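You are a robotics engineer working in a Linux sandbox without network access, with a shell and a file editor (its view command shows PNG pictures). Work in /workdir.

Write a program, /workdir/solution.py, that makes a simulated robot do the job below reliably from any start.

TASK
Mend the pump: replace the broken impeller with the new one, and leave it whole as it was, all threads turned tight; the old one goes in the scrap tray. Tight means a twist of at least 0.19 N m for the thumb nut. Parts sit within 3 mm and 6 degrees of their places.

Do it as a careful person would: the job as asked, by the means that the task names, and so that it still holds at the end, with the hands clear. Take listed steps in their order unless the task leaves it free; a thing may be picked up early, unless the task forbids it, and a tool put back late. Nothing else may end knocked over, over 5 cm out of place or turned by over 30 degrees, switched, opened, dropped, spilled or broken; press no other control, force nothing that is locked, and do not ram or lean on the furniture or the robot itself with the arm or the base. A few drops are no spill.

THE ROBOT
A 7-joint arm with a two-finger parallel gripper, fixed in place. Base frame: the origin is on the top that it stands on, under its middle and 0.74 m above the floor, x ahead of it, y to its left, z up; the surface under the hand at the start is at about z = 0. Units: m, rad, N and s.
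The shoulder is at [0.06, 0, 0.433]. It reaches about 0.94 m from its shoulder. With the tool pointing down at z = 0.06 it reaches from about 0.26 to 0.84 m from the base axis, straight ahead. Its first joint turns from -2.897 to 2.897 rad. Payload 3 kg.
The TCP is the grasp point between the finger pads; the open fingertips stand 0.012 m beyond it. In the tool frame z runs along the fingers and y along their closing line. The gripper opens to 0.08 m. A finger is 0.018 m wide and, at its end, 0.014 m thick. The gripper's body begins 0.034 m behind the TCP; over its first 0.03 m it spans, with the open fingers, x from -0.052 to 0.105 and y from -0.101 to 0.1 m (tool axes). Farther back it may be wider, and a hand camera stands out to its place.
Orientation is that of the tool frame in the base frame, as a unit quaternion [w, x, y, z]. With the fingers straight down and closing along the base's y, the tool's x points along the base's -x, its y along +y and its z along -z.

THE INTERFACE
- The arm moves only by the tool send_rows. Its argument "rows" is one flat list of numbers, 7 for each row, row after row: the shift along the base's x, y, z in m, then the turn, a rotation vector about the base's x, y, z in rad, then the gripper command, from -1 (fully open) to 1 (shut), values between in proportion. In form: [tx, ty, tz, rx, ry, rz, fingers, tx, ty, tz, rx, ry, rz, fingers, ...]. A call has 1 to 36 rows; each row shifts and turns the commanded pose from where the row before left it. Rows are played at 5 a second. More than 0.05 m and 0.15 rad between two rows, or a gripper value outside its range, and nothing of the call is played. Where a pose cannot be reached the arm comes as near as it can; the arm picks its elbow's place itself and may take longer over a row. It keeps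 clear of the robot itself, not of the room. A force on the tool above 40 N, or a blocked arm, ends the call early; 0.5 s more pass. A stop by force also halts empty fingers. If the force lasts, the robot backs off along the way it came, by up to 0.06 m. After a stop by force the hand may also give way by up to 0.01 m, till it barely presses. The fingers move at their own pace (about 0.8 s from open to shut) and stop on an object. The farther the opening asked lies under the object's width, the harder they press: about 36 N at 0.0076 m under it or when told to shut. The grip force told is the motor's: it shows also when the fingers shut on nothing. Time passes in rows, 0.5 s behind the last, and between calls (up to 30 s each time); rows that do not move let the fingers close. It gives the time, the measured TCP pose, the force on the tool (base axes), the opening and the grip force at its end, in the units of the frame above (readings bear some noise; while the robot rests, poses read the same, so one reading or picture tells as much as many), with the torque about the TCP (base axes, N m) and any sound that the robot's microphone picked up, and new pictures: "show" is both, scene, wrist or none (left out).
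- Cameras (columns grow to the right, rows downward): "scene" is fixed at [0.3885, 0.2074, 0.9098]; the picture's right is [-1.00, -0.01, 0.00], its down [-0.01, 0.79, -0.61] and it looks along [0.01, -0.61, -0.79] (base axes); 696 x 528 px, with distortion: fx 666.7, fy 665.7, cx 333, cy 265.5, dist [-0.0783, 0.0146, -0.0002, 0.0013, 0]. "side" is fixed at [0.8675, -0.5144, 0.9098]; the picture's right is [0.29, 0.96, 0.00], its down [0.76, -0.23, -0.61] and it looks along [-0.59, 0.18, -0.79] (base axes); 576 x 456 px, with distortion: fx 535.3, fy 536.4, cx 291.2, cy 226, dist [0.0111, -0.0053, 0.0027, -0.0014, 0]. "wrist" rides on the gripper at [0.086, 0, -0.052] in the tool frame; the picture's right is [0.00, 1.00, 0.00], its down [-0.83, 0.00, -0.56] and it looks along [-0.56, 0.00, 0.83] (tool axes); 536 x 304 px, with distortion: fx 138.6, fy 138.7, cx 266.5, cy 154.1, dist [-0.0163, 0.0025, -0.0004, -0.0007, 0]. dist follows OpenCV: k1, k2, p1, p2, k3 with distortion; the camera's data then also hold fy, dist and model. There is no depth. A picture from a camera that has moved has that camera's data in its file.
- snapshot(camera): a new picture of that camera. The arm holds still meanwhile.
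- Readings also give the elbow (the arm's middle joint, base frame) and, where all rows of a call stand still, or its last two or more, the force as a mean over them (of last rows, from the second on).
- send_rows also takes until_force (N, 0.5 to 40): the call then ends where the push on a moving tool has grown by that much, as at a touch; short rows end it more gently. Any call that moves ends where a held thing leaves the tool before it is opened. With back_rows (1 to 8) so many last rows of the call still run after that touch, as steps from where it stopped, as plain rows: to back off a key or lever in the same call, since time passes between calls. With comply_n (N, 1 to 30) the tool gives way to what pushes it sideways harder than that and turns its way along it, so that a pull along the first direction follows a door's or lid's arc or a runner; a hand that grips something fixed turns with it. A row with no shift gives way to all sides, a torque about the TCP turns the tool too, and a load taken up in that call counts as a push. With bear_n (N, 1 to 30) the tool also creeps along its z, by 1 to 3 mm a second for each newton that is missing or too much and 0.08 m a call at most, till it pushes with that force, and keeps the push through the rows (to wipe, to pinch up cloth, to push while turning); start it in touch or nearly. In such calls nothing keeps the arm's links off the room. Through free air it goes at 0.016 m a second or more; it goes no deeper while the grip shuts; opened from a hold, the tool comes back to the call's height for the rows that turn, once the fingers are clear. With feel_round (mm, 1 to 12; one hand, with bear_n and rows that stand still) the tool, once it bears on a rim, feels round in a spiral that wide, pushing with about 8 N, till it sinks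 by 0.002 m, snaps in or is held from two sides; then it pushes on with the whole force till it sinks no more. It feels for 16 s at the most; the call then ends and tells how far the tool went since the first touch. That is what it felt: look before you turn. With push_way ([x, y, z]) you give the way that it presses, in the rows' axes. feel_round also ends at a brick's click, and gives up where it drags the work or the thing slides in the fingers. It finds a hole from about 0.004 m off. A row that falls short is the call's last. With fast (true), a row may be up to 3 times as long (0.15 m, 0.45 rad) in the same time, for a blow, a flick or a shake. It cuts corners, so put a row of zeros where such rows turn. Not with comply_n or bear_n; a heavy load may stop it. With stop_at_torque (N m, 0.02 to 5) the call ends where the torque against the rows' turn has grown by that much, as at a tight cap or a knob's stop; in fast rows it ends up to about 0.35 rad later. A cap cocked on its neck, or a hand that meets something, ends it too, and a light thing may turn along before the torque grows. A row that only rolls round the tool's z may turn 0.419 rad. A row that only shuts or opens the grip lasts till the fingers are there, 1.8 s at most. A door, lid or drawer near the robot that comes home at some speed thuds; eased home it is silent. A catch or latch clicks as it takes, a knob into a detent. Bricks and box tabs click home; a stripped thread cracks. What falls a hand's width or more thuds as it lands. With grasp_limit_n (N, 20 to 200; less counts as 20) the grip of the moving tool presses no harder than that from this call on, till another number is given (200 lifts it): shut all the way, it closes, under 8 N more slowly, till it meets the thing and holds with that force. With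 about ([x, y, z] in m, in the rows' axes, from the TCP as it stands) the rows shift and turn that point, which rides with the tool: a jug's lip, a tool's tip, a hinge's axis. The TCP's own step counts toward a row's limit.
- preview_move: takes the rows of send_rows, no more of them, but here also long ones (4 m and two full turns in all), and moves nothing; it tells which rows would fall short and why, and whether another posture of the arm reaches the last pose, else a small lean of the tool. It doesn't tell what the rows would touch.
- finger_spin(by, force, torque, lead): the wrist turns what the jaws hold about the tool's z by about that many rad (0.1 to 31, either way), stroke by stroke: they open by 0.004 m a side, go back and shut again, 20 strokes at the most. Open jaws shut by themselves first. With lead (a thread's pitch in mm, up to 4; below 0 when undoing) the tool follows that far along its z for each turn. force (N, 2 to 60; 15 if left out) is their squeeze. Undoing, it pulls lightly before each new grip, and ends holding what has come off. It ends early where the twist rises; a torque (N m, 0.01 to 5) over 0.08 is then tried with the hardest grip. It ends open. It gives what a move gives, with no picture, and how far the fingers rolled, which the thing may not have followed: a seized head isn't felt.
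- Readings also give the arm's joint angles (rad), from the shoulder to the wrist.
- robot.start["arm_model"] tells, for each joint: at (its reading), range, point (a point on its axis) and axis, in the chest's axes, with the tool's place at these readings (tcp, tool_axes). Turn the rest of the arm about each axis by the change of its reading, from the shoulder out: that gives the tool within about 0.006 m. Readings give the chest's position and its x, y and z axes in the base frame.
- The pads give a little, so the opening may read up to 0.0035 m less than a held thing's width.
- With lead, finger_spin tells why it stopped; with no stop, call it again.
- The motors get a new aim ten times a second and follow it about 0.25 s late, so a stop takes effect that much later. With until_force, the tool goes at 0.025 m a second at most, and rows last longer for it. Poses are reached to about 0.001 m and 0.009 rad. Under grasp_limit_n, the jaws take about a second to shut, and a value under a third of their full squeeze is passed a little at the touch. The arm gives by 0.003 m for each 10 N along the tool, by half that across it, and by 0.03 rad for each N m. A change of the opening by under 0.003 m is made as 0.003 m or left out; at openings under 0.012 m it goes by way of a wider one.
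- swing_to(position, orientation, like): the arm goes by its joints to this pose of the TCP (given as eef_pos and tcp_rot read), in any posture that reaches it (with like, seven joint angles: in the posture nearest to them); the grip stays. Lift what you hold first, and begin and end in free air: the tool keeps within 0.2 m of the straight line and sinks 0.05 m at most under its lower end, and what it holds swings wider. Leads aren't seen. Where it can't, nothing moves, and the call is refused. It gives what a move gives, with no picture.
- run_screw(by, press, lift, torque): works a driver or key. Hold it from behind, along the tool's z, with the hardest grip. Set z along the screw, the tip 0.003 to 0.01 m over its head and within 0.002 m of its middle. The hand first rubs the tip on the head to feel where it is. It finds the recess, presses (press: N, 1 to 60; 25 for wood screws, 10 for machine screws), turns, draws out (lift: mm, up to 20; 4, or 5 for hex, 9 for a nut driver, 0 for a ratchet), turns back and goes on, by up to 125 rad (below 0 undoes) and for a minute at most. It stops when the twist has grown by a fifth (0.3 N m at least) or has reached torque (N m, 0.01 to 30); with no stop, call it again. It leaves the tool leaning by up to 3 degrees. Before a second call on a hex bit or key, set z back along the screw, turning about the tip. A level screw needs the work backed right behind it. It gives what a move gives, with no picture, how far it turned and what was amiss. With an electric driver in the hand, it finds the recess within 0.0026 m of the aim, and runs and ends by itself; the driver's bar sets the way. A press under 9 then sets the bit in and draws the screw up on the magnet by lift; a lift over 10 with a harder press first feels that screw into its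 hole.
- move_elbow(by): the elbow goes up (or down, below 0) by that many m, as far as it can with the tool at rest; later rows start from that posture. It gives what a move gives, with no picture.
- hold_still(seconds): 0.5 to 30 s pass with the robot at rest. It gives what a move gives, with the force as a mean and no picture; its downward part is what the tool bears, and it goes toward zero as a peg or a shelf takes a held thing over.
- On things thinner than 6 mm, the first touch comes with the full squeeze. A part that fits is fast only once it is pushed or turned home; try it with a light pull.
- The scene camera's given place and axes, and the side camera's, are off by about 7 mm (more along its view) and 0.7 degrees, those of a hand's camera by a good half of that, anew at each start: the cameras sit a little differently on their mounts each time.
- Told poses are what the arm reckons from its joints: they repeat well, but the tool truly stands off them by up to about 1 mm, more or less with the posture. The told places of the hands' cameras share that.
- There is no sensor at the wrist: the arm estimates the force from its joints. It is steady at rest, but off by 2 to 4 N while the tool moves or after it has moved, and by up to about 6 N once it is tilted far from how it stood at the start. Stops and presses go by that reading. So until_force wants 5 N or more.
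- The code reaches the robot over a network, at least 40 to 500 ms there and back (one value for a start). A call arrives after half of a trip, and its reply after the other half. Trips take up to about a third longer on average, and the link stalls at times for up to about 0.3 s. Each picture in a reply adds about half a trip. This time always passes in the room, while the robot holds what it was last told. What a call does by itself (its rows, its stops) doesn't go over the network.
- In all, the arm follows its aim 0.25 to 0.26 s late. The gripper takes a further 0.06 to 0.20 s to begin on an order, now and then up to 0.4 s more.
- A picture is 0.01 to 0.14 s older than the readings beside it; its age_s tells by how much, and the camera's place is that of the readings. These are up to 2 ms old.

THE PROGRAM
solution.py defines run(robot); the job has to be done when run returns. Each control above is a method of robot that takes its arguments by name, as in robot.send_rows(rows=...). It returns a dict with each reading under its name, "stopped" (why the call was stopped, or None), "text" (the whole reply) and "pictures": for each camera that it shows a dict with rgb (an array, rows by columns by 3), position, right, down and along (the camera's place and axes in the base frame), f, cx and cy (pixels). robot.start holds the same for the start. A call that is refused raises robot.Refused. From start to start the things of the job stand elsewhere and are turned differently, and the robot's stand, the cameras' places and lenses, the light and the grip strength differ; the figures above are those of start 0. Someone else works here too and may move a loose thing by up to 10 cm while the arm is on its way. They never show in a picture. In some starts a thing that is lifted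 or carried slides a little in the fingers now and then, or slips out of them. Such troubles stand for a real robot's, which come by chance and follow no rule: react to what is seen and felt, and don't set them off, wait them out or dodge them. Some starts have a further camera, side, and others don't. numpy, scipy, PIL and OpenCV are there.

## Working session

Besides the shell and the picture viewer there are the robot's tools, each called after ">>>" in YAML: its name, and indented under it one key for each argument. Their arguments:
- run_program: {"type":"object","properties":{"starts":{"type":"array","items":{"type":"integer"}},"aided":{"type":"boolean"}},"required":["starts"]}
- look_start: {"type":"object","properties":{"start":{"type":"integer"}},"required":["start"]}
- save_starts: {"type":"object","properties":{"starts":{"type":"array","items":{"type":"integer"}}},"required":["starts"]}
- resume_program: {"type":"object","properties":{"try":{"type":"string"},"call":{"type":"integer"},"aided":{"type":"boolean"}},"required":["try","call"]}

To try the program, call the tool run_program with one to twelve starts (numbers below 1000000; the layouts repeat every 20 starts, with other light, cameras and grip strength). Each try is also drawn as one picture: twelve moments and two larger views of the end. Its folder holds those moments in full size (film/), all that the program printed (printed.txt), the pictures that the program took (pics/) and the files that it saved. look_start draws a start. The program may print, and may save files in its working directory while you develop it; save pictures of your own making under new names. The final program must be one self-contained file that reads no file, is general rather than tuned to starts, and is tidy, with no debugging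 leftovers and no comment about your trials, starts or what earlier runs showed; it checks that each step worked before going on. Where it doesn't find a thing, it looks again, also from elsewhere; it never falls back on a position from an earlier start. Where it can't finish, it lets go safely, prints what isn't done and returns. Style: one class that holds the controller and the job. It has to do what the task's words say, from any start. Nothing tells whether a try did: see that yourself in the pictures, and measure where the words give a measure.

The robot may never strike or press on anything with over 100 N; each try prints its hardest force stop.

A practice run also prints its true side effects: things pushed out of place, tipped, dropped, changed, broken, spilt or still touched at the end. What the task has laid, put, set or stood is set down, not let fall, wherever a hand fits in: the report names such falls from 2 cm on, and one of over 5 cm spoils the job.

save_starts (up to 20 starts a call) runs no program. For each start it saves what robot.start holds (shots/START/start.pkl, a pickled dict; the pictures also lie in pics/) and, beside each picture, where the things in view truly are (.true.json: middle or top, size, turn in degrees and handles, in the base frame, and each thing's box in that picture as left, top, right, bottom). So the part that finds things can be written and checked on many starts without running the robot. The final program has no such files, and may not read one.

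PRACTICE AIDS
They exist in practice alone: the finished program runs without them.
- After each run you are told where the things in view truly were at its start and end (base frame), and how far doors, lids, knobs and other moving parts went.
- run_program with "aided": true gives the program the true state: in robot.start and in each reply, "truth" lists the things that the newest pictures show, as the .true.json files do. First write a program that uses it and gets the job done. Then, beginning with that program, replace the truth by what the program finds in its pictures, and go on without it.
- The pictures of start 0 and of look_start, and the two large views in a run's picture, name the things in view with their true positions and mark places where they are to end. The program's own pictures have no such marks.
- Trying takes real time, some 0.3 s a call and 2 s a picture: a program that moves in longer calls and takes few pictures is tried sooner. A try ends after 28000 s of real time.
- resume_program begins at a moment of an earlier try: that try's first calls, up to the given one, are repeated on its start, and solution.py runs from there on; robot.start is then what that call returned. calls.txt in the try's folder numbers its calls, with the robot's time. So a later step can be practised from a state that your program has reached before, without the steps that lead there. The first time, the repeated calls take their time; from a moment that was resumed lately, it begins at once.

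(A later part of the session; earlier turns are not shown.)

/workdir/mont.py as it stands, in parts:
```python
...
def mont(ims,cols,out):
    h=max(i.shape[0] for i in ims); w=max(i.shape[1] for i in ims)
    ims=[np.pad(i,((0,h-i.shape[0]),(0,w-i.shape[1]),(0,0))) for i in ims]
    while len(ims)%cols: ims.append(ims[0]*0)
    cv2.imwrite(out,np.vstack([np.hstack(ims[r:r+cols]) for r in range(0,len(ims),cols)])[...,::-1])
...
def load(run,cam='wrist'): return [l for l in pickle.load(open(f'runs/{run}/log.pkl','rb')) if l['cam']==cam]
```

View /workdir/v/a.png

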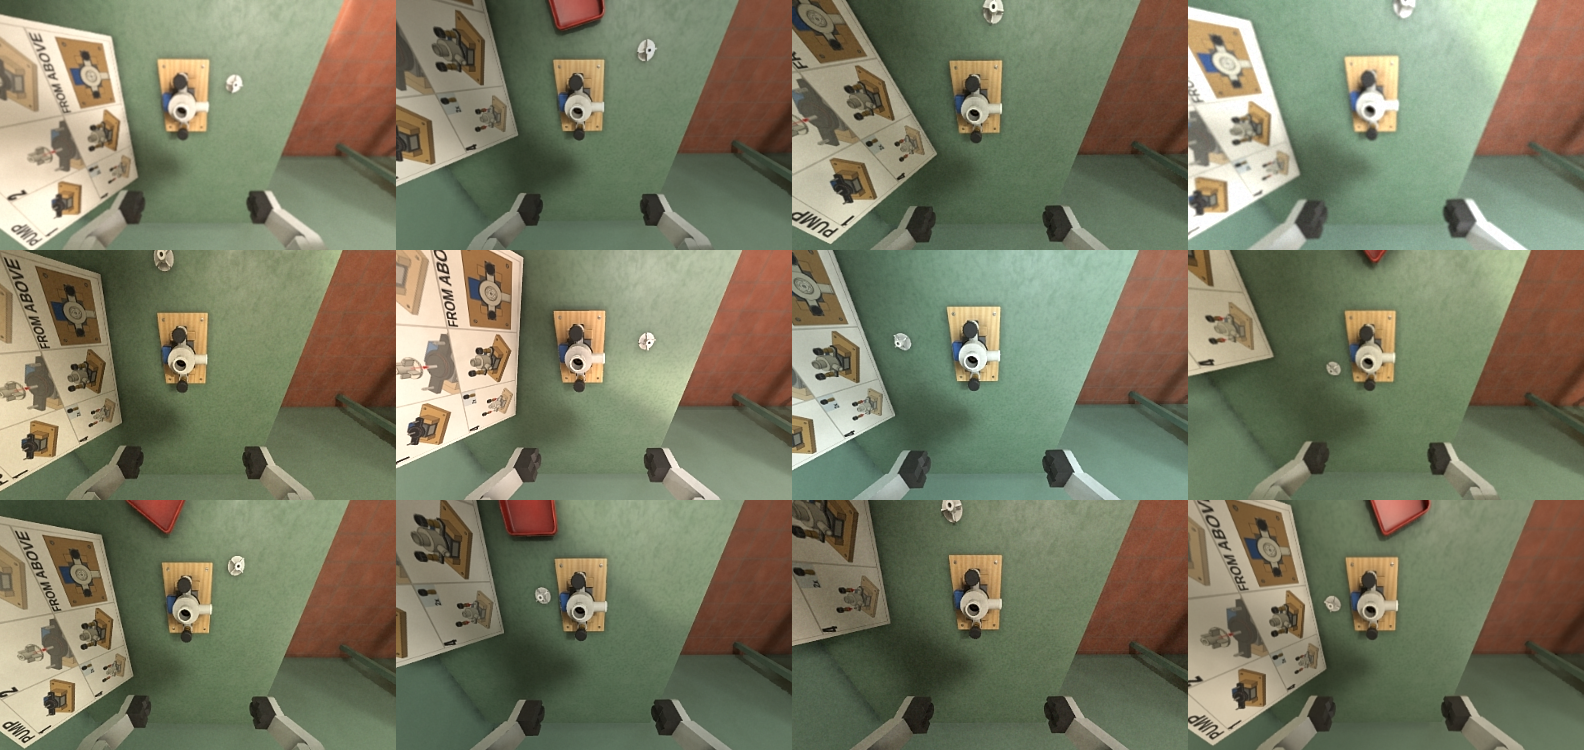

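View /workdir/v/b.png

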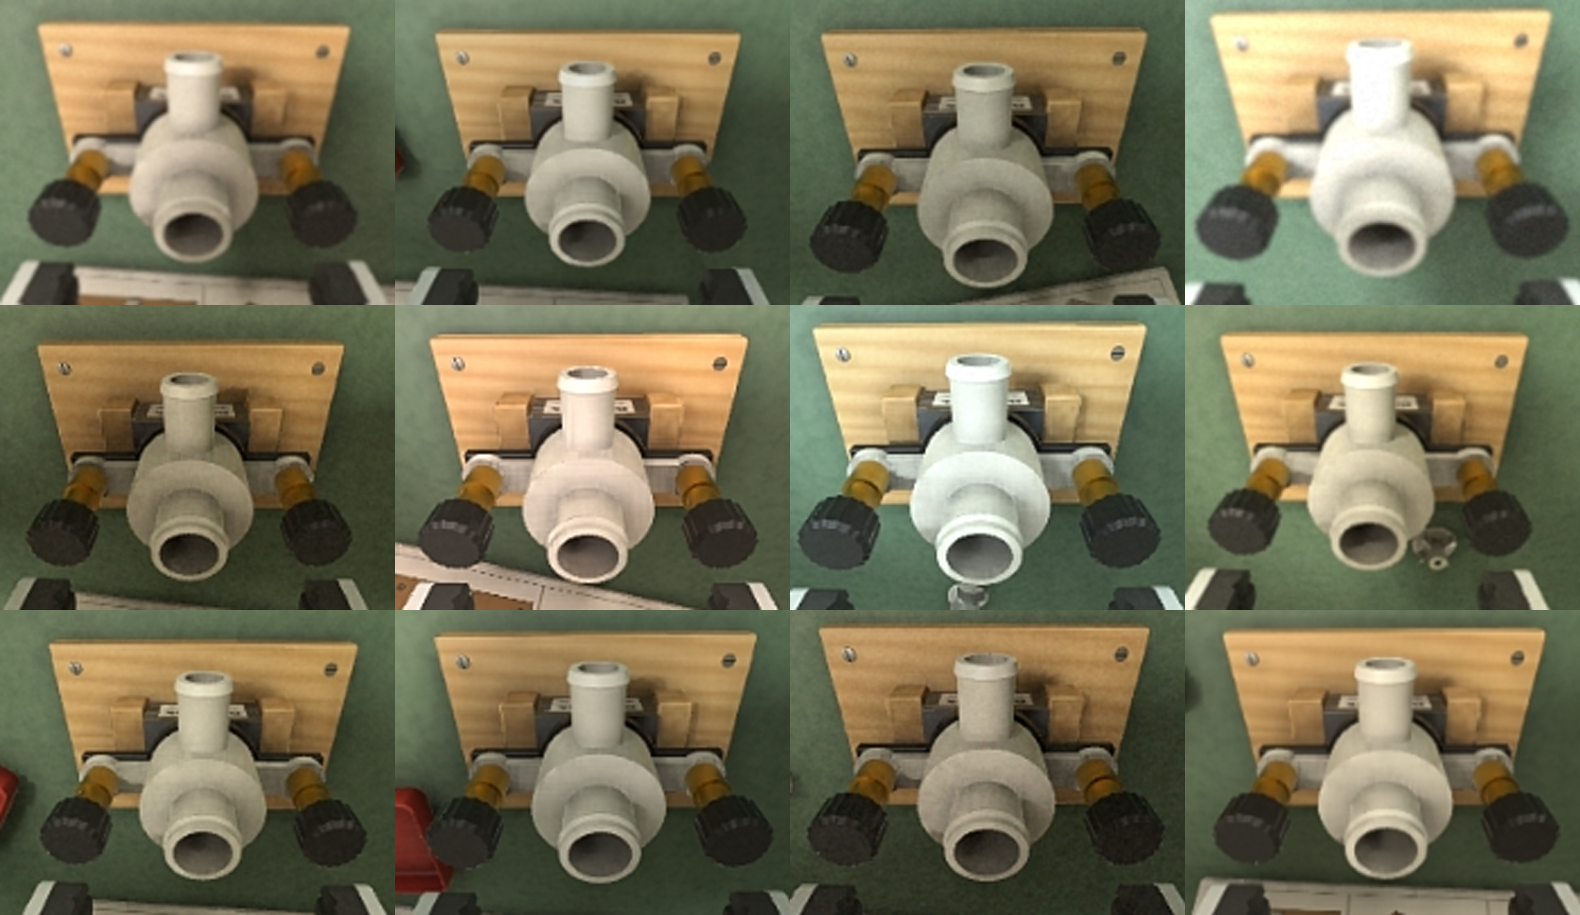

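```bash
cd /workdir; ls; cat base.py; cat mont.py; cat t_common.py; ls runs | head -80
```

```text
base.py
mont.py
pics
runs
shots
solution.py
start0
t_common.py
v
import numpy as np, pickle, os
from scipy.spatial.transform import Rotation as Rot

def rot_of(q): return Rot.from_quat([q[1],q[2],q[3],q[0]])
def down(yaw, tilt=0.0):
    "tool pointing down; tool x at angle yaw; tilt about tool y"
    c,s=np.cos(yaw),np.sin(yaw)
    return Rot.from_matrix(np.array([[c,s,0],[s,-c,0],[0,0,-1]]))*Rot.from_rotvec([0,tilt,0])
def G(w): return float(np.clip(1-w/0.04,-1,1))
SKIP=('time_s','eef_pos','tcp_rot','wrist_','finger_','joint ang','elbow','chest','joints allow')
class Arm:
    def __init__(s,robot,g=-1.0):
        s.r=robot; s.last=robot.start; s.g=g; s.log=[]
    @property
    def p(s): return np.array(s.last['eef_pos'])
    @property
    def R(s): return rot_of(s.last['tcp_rot'])
    def note(s,tag,r):
        s.last=r if 'eef_pos' in r else s.last
        M=s.R.as_matrix()
        print(f"{tag} t={r['time_s']} p={r['eef_pos']} yaw={np.degrees(np.arctan2(M[1,0],M[0,0])):.1f} z={M[:2,2].round(3)} F={r['wrist_force']} T={r['wrist_torque']} gap={r['finger_gap']} gf={r['finger_force']}", '|'.join(l for l in r['text'].split('\n') if not l.startswith(SKIP)))
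        return r
    def truth(s,r=None,names=None):
        r=r or s.last
        for t in r['truth']:
            if 'centre' in t and (names is None or any(n in t['name'] for n in names)): print('     ',t['name'],t['centre'],t['yaw'],t['tilt'],t['foot_top_z'])
    @property
    def yaw(s):
        M=s.R.as_matrix(); y=np.arctan2(M[1,0],M[0,0])
        est=np.arctan2(s.p[1],s.p[0]-0.06)+np.pi-s.last['joint angles'][6]
        return y+2*np.pi*np.round((est-y)/2/np.pi)
    def go(s,p,yaw=None,g=None,step=0.04,tag='go',hold=0,**kw):
        if g is not None: s.g=g
        d=np.array(p)-s.p
        y0=s.yaw
        if yaw is None: yaw=y0
        n=int(min(36-hold,max(1,np.ceil(np.linalg.norm(d)/step),np.ceil(abs(yaw-y0)/0.135))))
        rows=[]; R=s.R
        for k in range(1,n+1):
            Rk=down(y0+(yaw-y0)*k/n)
            rows+=[float(x) for x in list(d/n)+list((Rk*R.inv()).as_rotvec())+[s.g]]; R=Rk
        rows+=[0,0,0,0,0,0,s.g]*hold
        r=s.note(tag,s.r.send_rows(rows=rows,**kw))
        return r
    def grip(s,g,**kw):
        s.g=g
        return s.note('grip',s.r.send_rows(rows=[0,0,0,0,0,0,g],**kw))
    def snap(s,cam,tag=''):
        r=s.r.snapshot(camera=cam)
        s.log.append(dict(tag=tag,cam=cam,pic=r['pictures'][cam],p=s.p,q=s.last['tcp_rot'],truth=r.get('truth'),gap=s.last['finger_gap']))
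        pickle.dump(s.log,open('log.pkl','wb'))
        return r
import pickle,cv2,numpy as np,sys
def mont(ims,cols,out):
    h=max(i.shape[0] for i in ims); w=max(i.shape[1] for i in ims)
    ims=[np.pad(i,((0,h-i.shape[0]),(0,w-i.shape[1]),(0,0))) for i in ims]
    while len(ims)%cols: ims.append(ims[0]*0)
    cv2.imwrite(out,np.vstack([np.hstack(ims[r:r+cols]) for r in range(0,len(ims),cols)])[...,::-1])
def crop(im,x0,y0,x1,y1,k): return cv2.resize(im[y0:y1,x0:x1],None,fx=k,fy=k,interpolation=cv2.INTER_CUBIC)
def load(run,cam='wrist'): return [l for l in pickle.load(open(f'runs/{run}/log.pkl','rb')) if l['cam']==cam]
pi=np.pi
def tools(robot,a):
    def nut(r=None):
        t=[t for t in (r or a.last)['truth'] if t['name']=='thumb nut' and t['centre'][2]>0.05]
        return [(x['centre'][2],x['yaw']) for x in t]
    def roll(by,**kw):
        n=int(np.ceil(abs(by)/0.41))
        a.last=r=robot.send_rows(rows=[0,0,0,0,0,-by/n,a.g]*n,**kw)
        print(f"roll {by:.2f} t={r['time_s']} p={r['eef_pos']} yaw={np.degrees(a.yaw):.1f} q7={r['joint angles'][6]} F={r['wrist_force']} Tz={r['wrist_torque'][2]} gap={r['finger_gap']}",nut(),(r['stopped'] or '')[:50],[l for l in r['text'].split('\n') if 'sound' in l or 'heard' in l]); return r
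    def grip(g,**kw):
        a.g=g; a.last=r=robot.send_rows(rows=[0,0,0,0,0,0,g],**kw)
    return nut,roll,grip
002_start14
003_start14
004_start14
005_start14
006_start14
007_start14
008_start14
009_start14
010_start14
011_start14
012_start14
013_start14
014_start0
014_start1
014_start10
014_start13
014_start2
014_start3
014_start4
014_start5
014_start6
014_start7
014_start8
014_start9
```

```bash
cd /workdir; cat solution.py; cat shots/0/pics/000_scene.true.json; ls shots/0 shots/0/pics
```

```text
import numpy as np, pickle, os
from scipy.spatial.transform import Rotation as Rot

def rot_of(q): return Rot.from_quat([q[1],q[2],q[3],q[0]])
def down(yaw, tilt=0.0):
    "tool pointing down; tool x at angle yaw; tilt about tool y"
    c,s=np.cos(yaw),np.sin(yaw)
    return Rot.from_matrix(np.array([[c,s,0],[s,-c,0],[0,0,-1]]))*Rot.from_rotvec([0,tilt,0])
def G(w): return float(np.clip(1-w/0.04,-1,1))
SKIP=('time_s','eef_pos','tcp_rot','wrist_','finger_','joint ang','elbow','chest','joints allow')
class Arm:
    def __init__(s,robot,g=-1.0):
        s.r=robot; s.last=robot.start; s.g=g; s.log=[]
    @property
    def p(s): return np.array(s.last['eef_pos'])
    @property
    def R(s): return rot_of(s.last['tcp_rot'])
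    def note(s,tag,r):
        s.last=r if 'eef_pos' in r else s.last
        M=s.R.as_matrix()
        print(f"{tag} t={r['time_s']} p={r['eef_pos']} yaw={np.degrees(np.arctan2(M[1,0],M[0,0])):.1f} z={M[:2,2].round(3)} F={r['wrist_force']} T={r['wrist_torque']} gap={r['finger_gap']} gf={r['finger_force']}", '|'.join(l for l in r['text'].split('\n') if not l.startswith(SKIP)))
        return r
    def truth(s,r=None,names=None):
        r=r or s.last
        for t in r['truth']:
            if 'centre' in t and (names is None or any(n in t['name'] for n in names)): print('     ',t['name'],t['centre'],t['yaw'],t['tilt'],t['foot_top_z'])
    @property
    def yaw(s):
        M=s.R.as_matrix(); y=np.arctan2(M[1,0],M[0,0])
        est=np.arctan2(s.p[1],s.p[0]-0.06)+np.pi-s.last['joint angles'][6]
        return y+2*np.pi*np.round((est-y)/2/np.pi)
    def go(s,p,yaw=None,g=None,step=0.04,tag='go',hold=0,**kw):
        if g is not None: s.g=g
        d=np.array(p)-s.p
        y0=s.yaw
        if yaw is None: yaw=y0
        n=int(min(36-hold,max(1,np.ceil(np.linalg.norm(d)/step),np.ceil(abs(yaw-y0)/0.135))))
        rows=[]; R=s.R
        for k in range(1,n+1):
            Rk=down(y0+(yaw-y0)*k/n)
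            rows+=[float(x) for x in list(d/n)+list((Rk*R.inv()).as_rotvec())+[s.g]]; R=Rk
        rows+=[0,0,0,0,0,0,s.g]*hold
        r=s.note(tag,s.r.send_rows(rows=rows,**kw))
        return r
    def grip(s,g,**kw):
        s.g=g
        return s.note('grip',s.r.send_rows(rows=[0,0,0,0,0,0,g],**kw))
    def snap(s,cam,tag=''):
        r=s.r.snapshot(camera=cam)
        s.log.append(dict(tag=tag,cam=cam,pic=r['pictures'][cam],p=s.p,q=s.last['tcp_rot'],truth=r.get('truth'),gap=s.last['finger_gap']))
        pickle.dump(s.log,open('log.pkl','wb'))
        return r
pi=np.pi
def run(robot):
    a=Arm(robot)
    def get(name,r=None):
        t=[t for t in (r or a.last)['truth'] if t['name']==name]
        return t[0] if t else None
    h=get('pump housing'); Y=np.radians(h['yaw']); R=np.array([[np.cos(Y),-np.sin(Y)],[np.sin(Y),np.cos(Y)]])
    c=np.mean([t['centre'][:2] for t in a.last['truth'] if t['name']=='thumb nut'],0)
    az=np.arctan2(c[1],c[0]-.06); Y+=2*pi*np.round((az+pi-Y)/2/pi)
    P=lambda x,y,z: np.r_[c+R@[x,y],z]
    imp0=get('new impeller')['centre']
    a.go([*a.p[:2],0.34]); a.go(P(0,-.03,.34),Y); a.snap('wrist','over'); a.snap('scene','over')
    a.go(P(0,0,.25),Y); a.snap('wrist','c0')
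    for k in (-1,0,1):
        a.go(P(0,0,.15),Y+k*pi/2); a.snap('wrist','cal')
    imp=np.array(get('new impeller',a.snap('scene'))['centre']); print('IMP',imp0,imp)
    q=R.T@(imp[:2]-c)
    y=Y+(np.arctan2(q[1],q[0]) if abs(q[1])>abs(q[0]) else -pi/2)
    if q[1]>0.15: y=Y
    a.go([*imp[:2],0.15],y,g=G(0.04))
    t=get('new impeller',a.snap('wrist','imp')); imp=np.array(t['centre']); print('IMP',imp)
    a.go([*imp[:2],0.07],y)
    t=get('new impeller',a.snap('wrist','imp')); imp=np.array(t['centre']); print('IMP',imp)
    a.go([*imp[:2],0.05],y)
    a.go([*imp[:2],0.0285],y,until_force=8,step=0.005)
    a.grip(1)
    def rep():
        t=get('new impeller',a.snap('wrist','held')) or get('new impeller',a.snap('scene'))
        print('HELD',None if t is None else ((a.R.inv().apply(np.array(t['centre'])-a.p)*1000).round(0),t['tilt'],round((t['yaw']-np.degrees(a.yaw))%90),a.last['finger_gap']))
    rep()
    a.go([*imp[:2],0.16],y); rep()
    for k in range(2):
        a.go(P(0,0,.17),Y); rep()
        a.go(P(0,-.2,.16),Y); rep()
        a.go(P(0,-.2,.05),Y); rep()
        a.go(P(0,-.2,.16),Y); rep()
    a.go(P(0,-.2,.045),Y)
    a.go(P(0,-.2,.02),Y,until_force=6,step=0.005); a.grip(G(0.04)); a.go(P(0,-.2,.16),Y); a.snap('wrist','end')
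{"time_s": 0.0, "things": [{"name": "new impeller", "centre": [0.48, -0.314, 0.013], "size": [0.04, 0.04, 0.025], "yaw": 127.0, "tilt": 0, "foot_top_z": [0.0, 0.025], "box": [254, 343, 279, 368]}, {"name": "pump housing", "centre": [0.427, -0.421, 0.09], "size": [0.132, 0.086, 0.06], "yaw": 135.0, "tilt": 0, "foot_top_z": [0.06, 0.12], "box": [276, 243, 340, 300]}, {"name": "thumb nut", "centre": [0.455, -0.47, 0.091], "size": [0.026, 0.026, 0.05], "yaw": 135.0, "tilt": 0, "foot_top_z": [0.066, 0.116], "box": [275, 227, 292, 257]}, {"name": "thumb nut", "centre": [0.379, -0.393, 0.091], "size": [0.026, 0.026, 0.05], "yaw": 135.0, "tilt": 0, "foot_top_z": [0.066, 0.116], "box": [323, 266, 342, 297]}, {"name": "scrap", "top": [0.114, -0.214, 0.004], "size": [0.116, 0.086], "yaw": 124.0}, {"name": "leaflet", "centre": [0.274, -0.672, 0.133], "size": [0.42, 0.193, 0.265], "yaw": 130.0, "tilt": 0, "foot_top_z": [0.0, 0.265], "box": [280, 8, 528, 287]}, {"name": "scrap tray", "centre": [0.114, -0.214, 0.013], "size": [0.13, 0.1, 0.025], "yaw": 124.0, "tilt": 0, "foot_top_z": [0.0, 0.025], "box": [460, 363, 570, 461]}]}shots/0:
pics
start.pkl

shots/0/pics:
000_scene.json
000_scene.png
000_scene.true.json
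000_side.json
000_side.png
000_side.true.json
000_wrist.json
000_wrist.png
000_wrist.true.json
```

```bash
cd /workdir; python -c "
from mont import *
ims=[pickle.load(open(f'shots/{s}/start.pkl','rb'))['pictures']['scene']['rgb'] for s in (0,1,2,3,4,5)]
mont(ims,3,'v/a.png')
ims=[pickle.load(open(f'shots/{s}/start.pkl','rb'))['pictures']['scene']['rgb'] for s in (6,7,8,9,10,12)]
mont(ims,3,'v/b.png')
"
```

```text
(no output)
```

View /workdir/v/a.png

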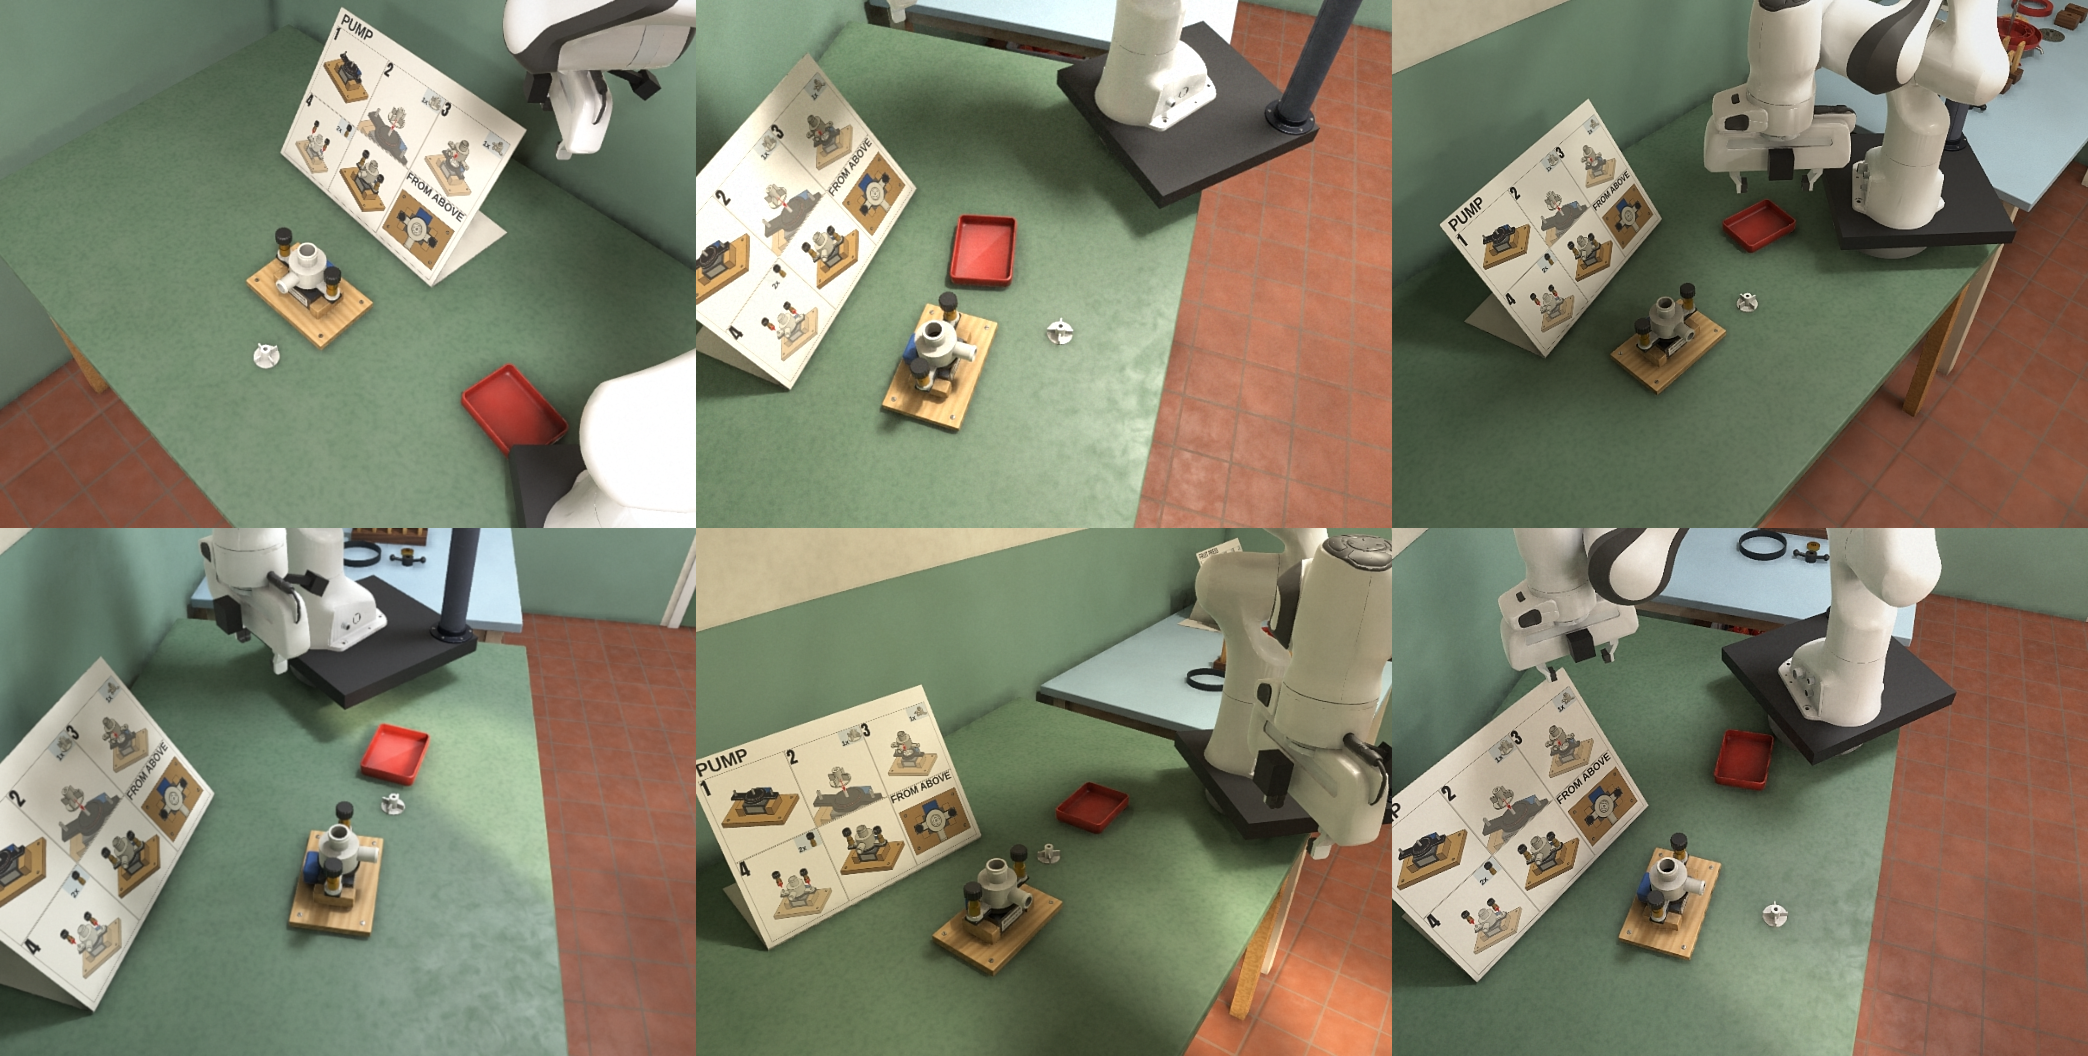

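View /workdir/v/b.png

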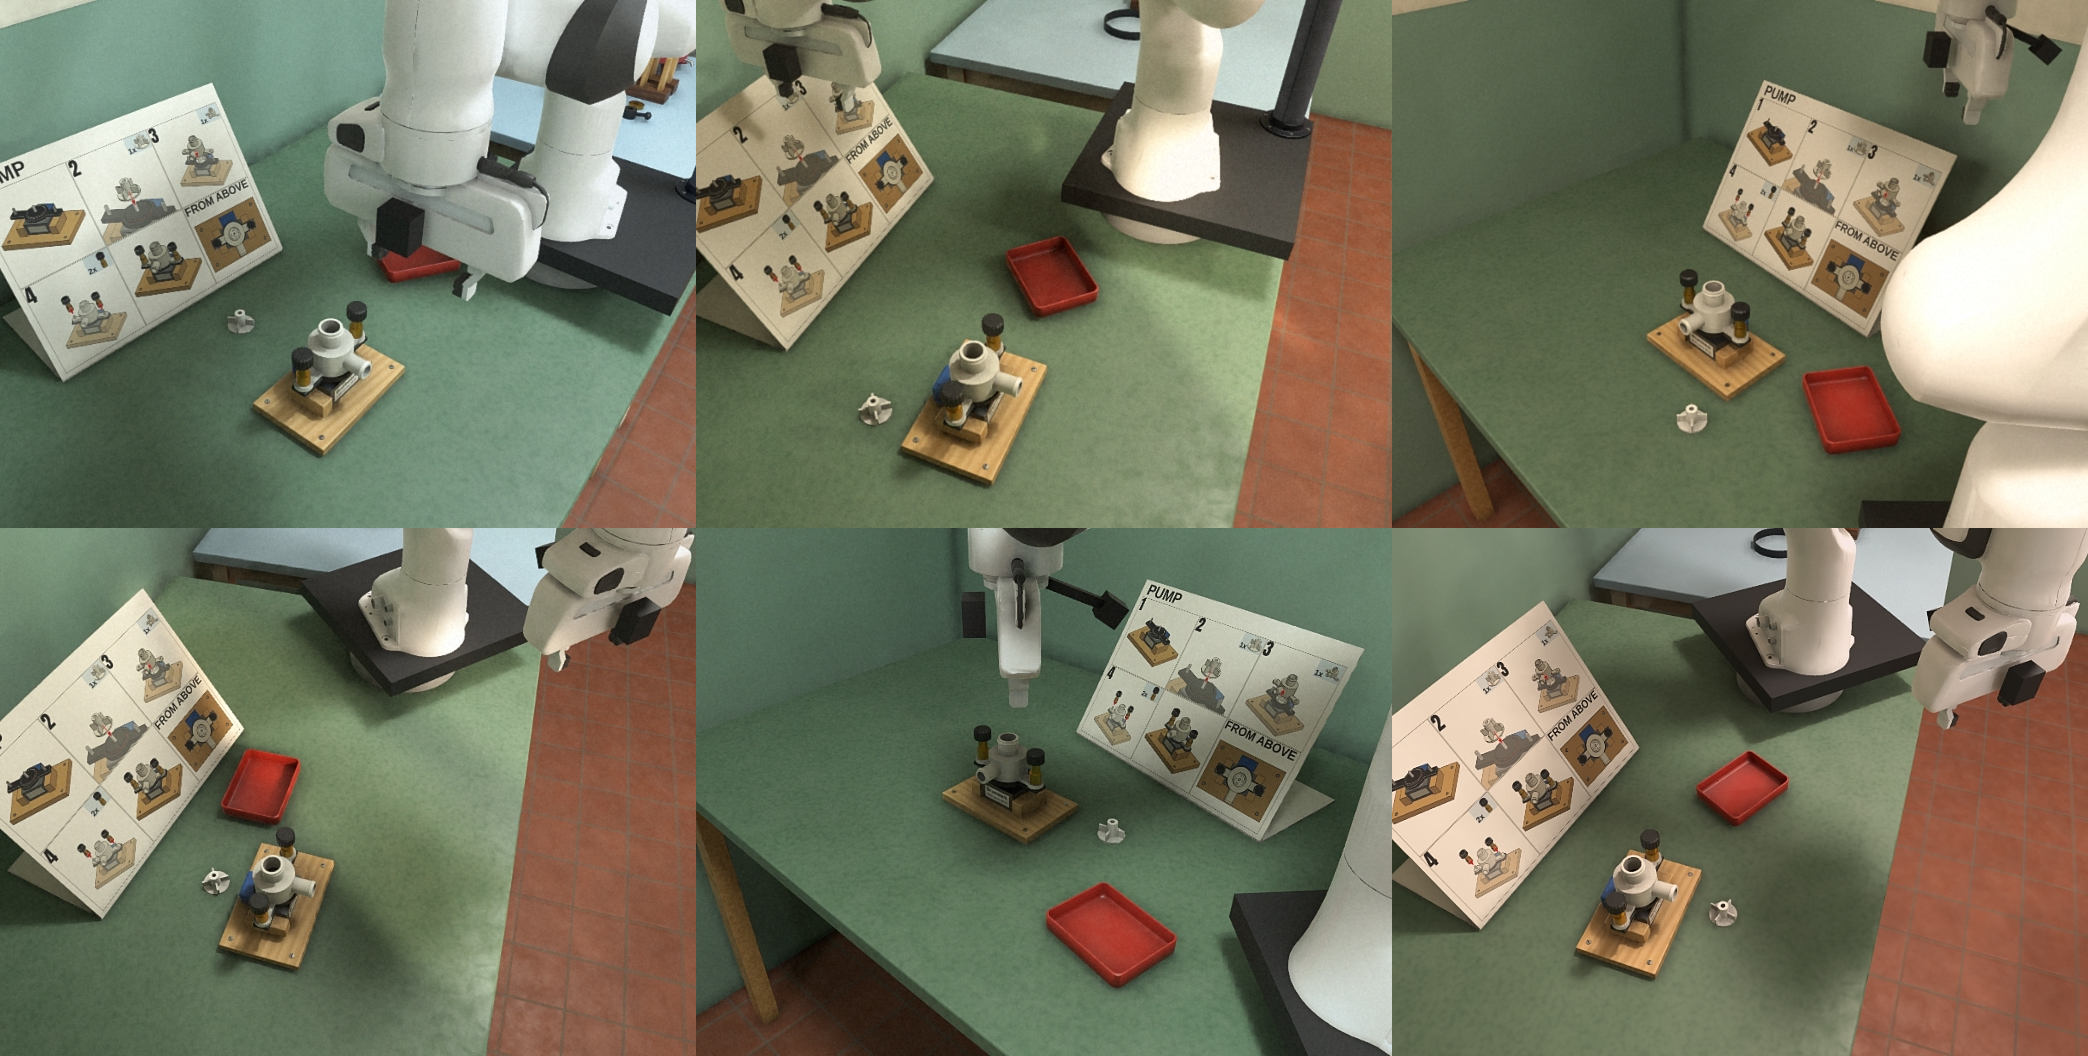

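```bash
cd /workdir; python -c "
from mont import *
L=load('014_start0')
print([l['tag'] for l in L])
ims=[cv2.resize(l['pic']['rgb'],None,fx=1.3,fy=1.3,interpolation=cv2.INTER_CUBIC) for l in L[:9]]
mont(ims,3,'v/a.png')
"
```

```text
['over', 'c0', 'cal', 'cal', 'cal', 'imp', 'imp', 'held', 'held', 'held', 'held', 'held', 'held', 'held', 'held', 'held', 'held', 'end']
```

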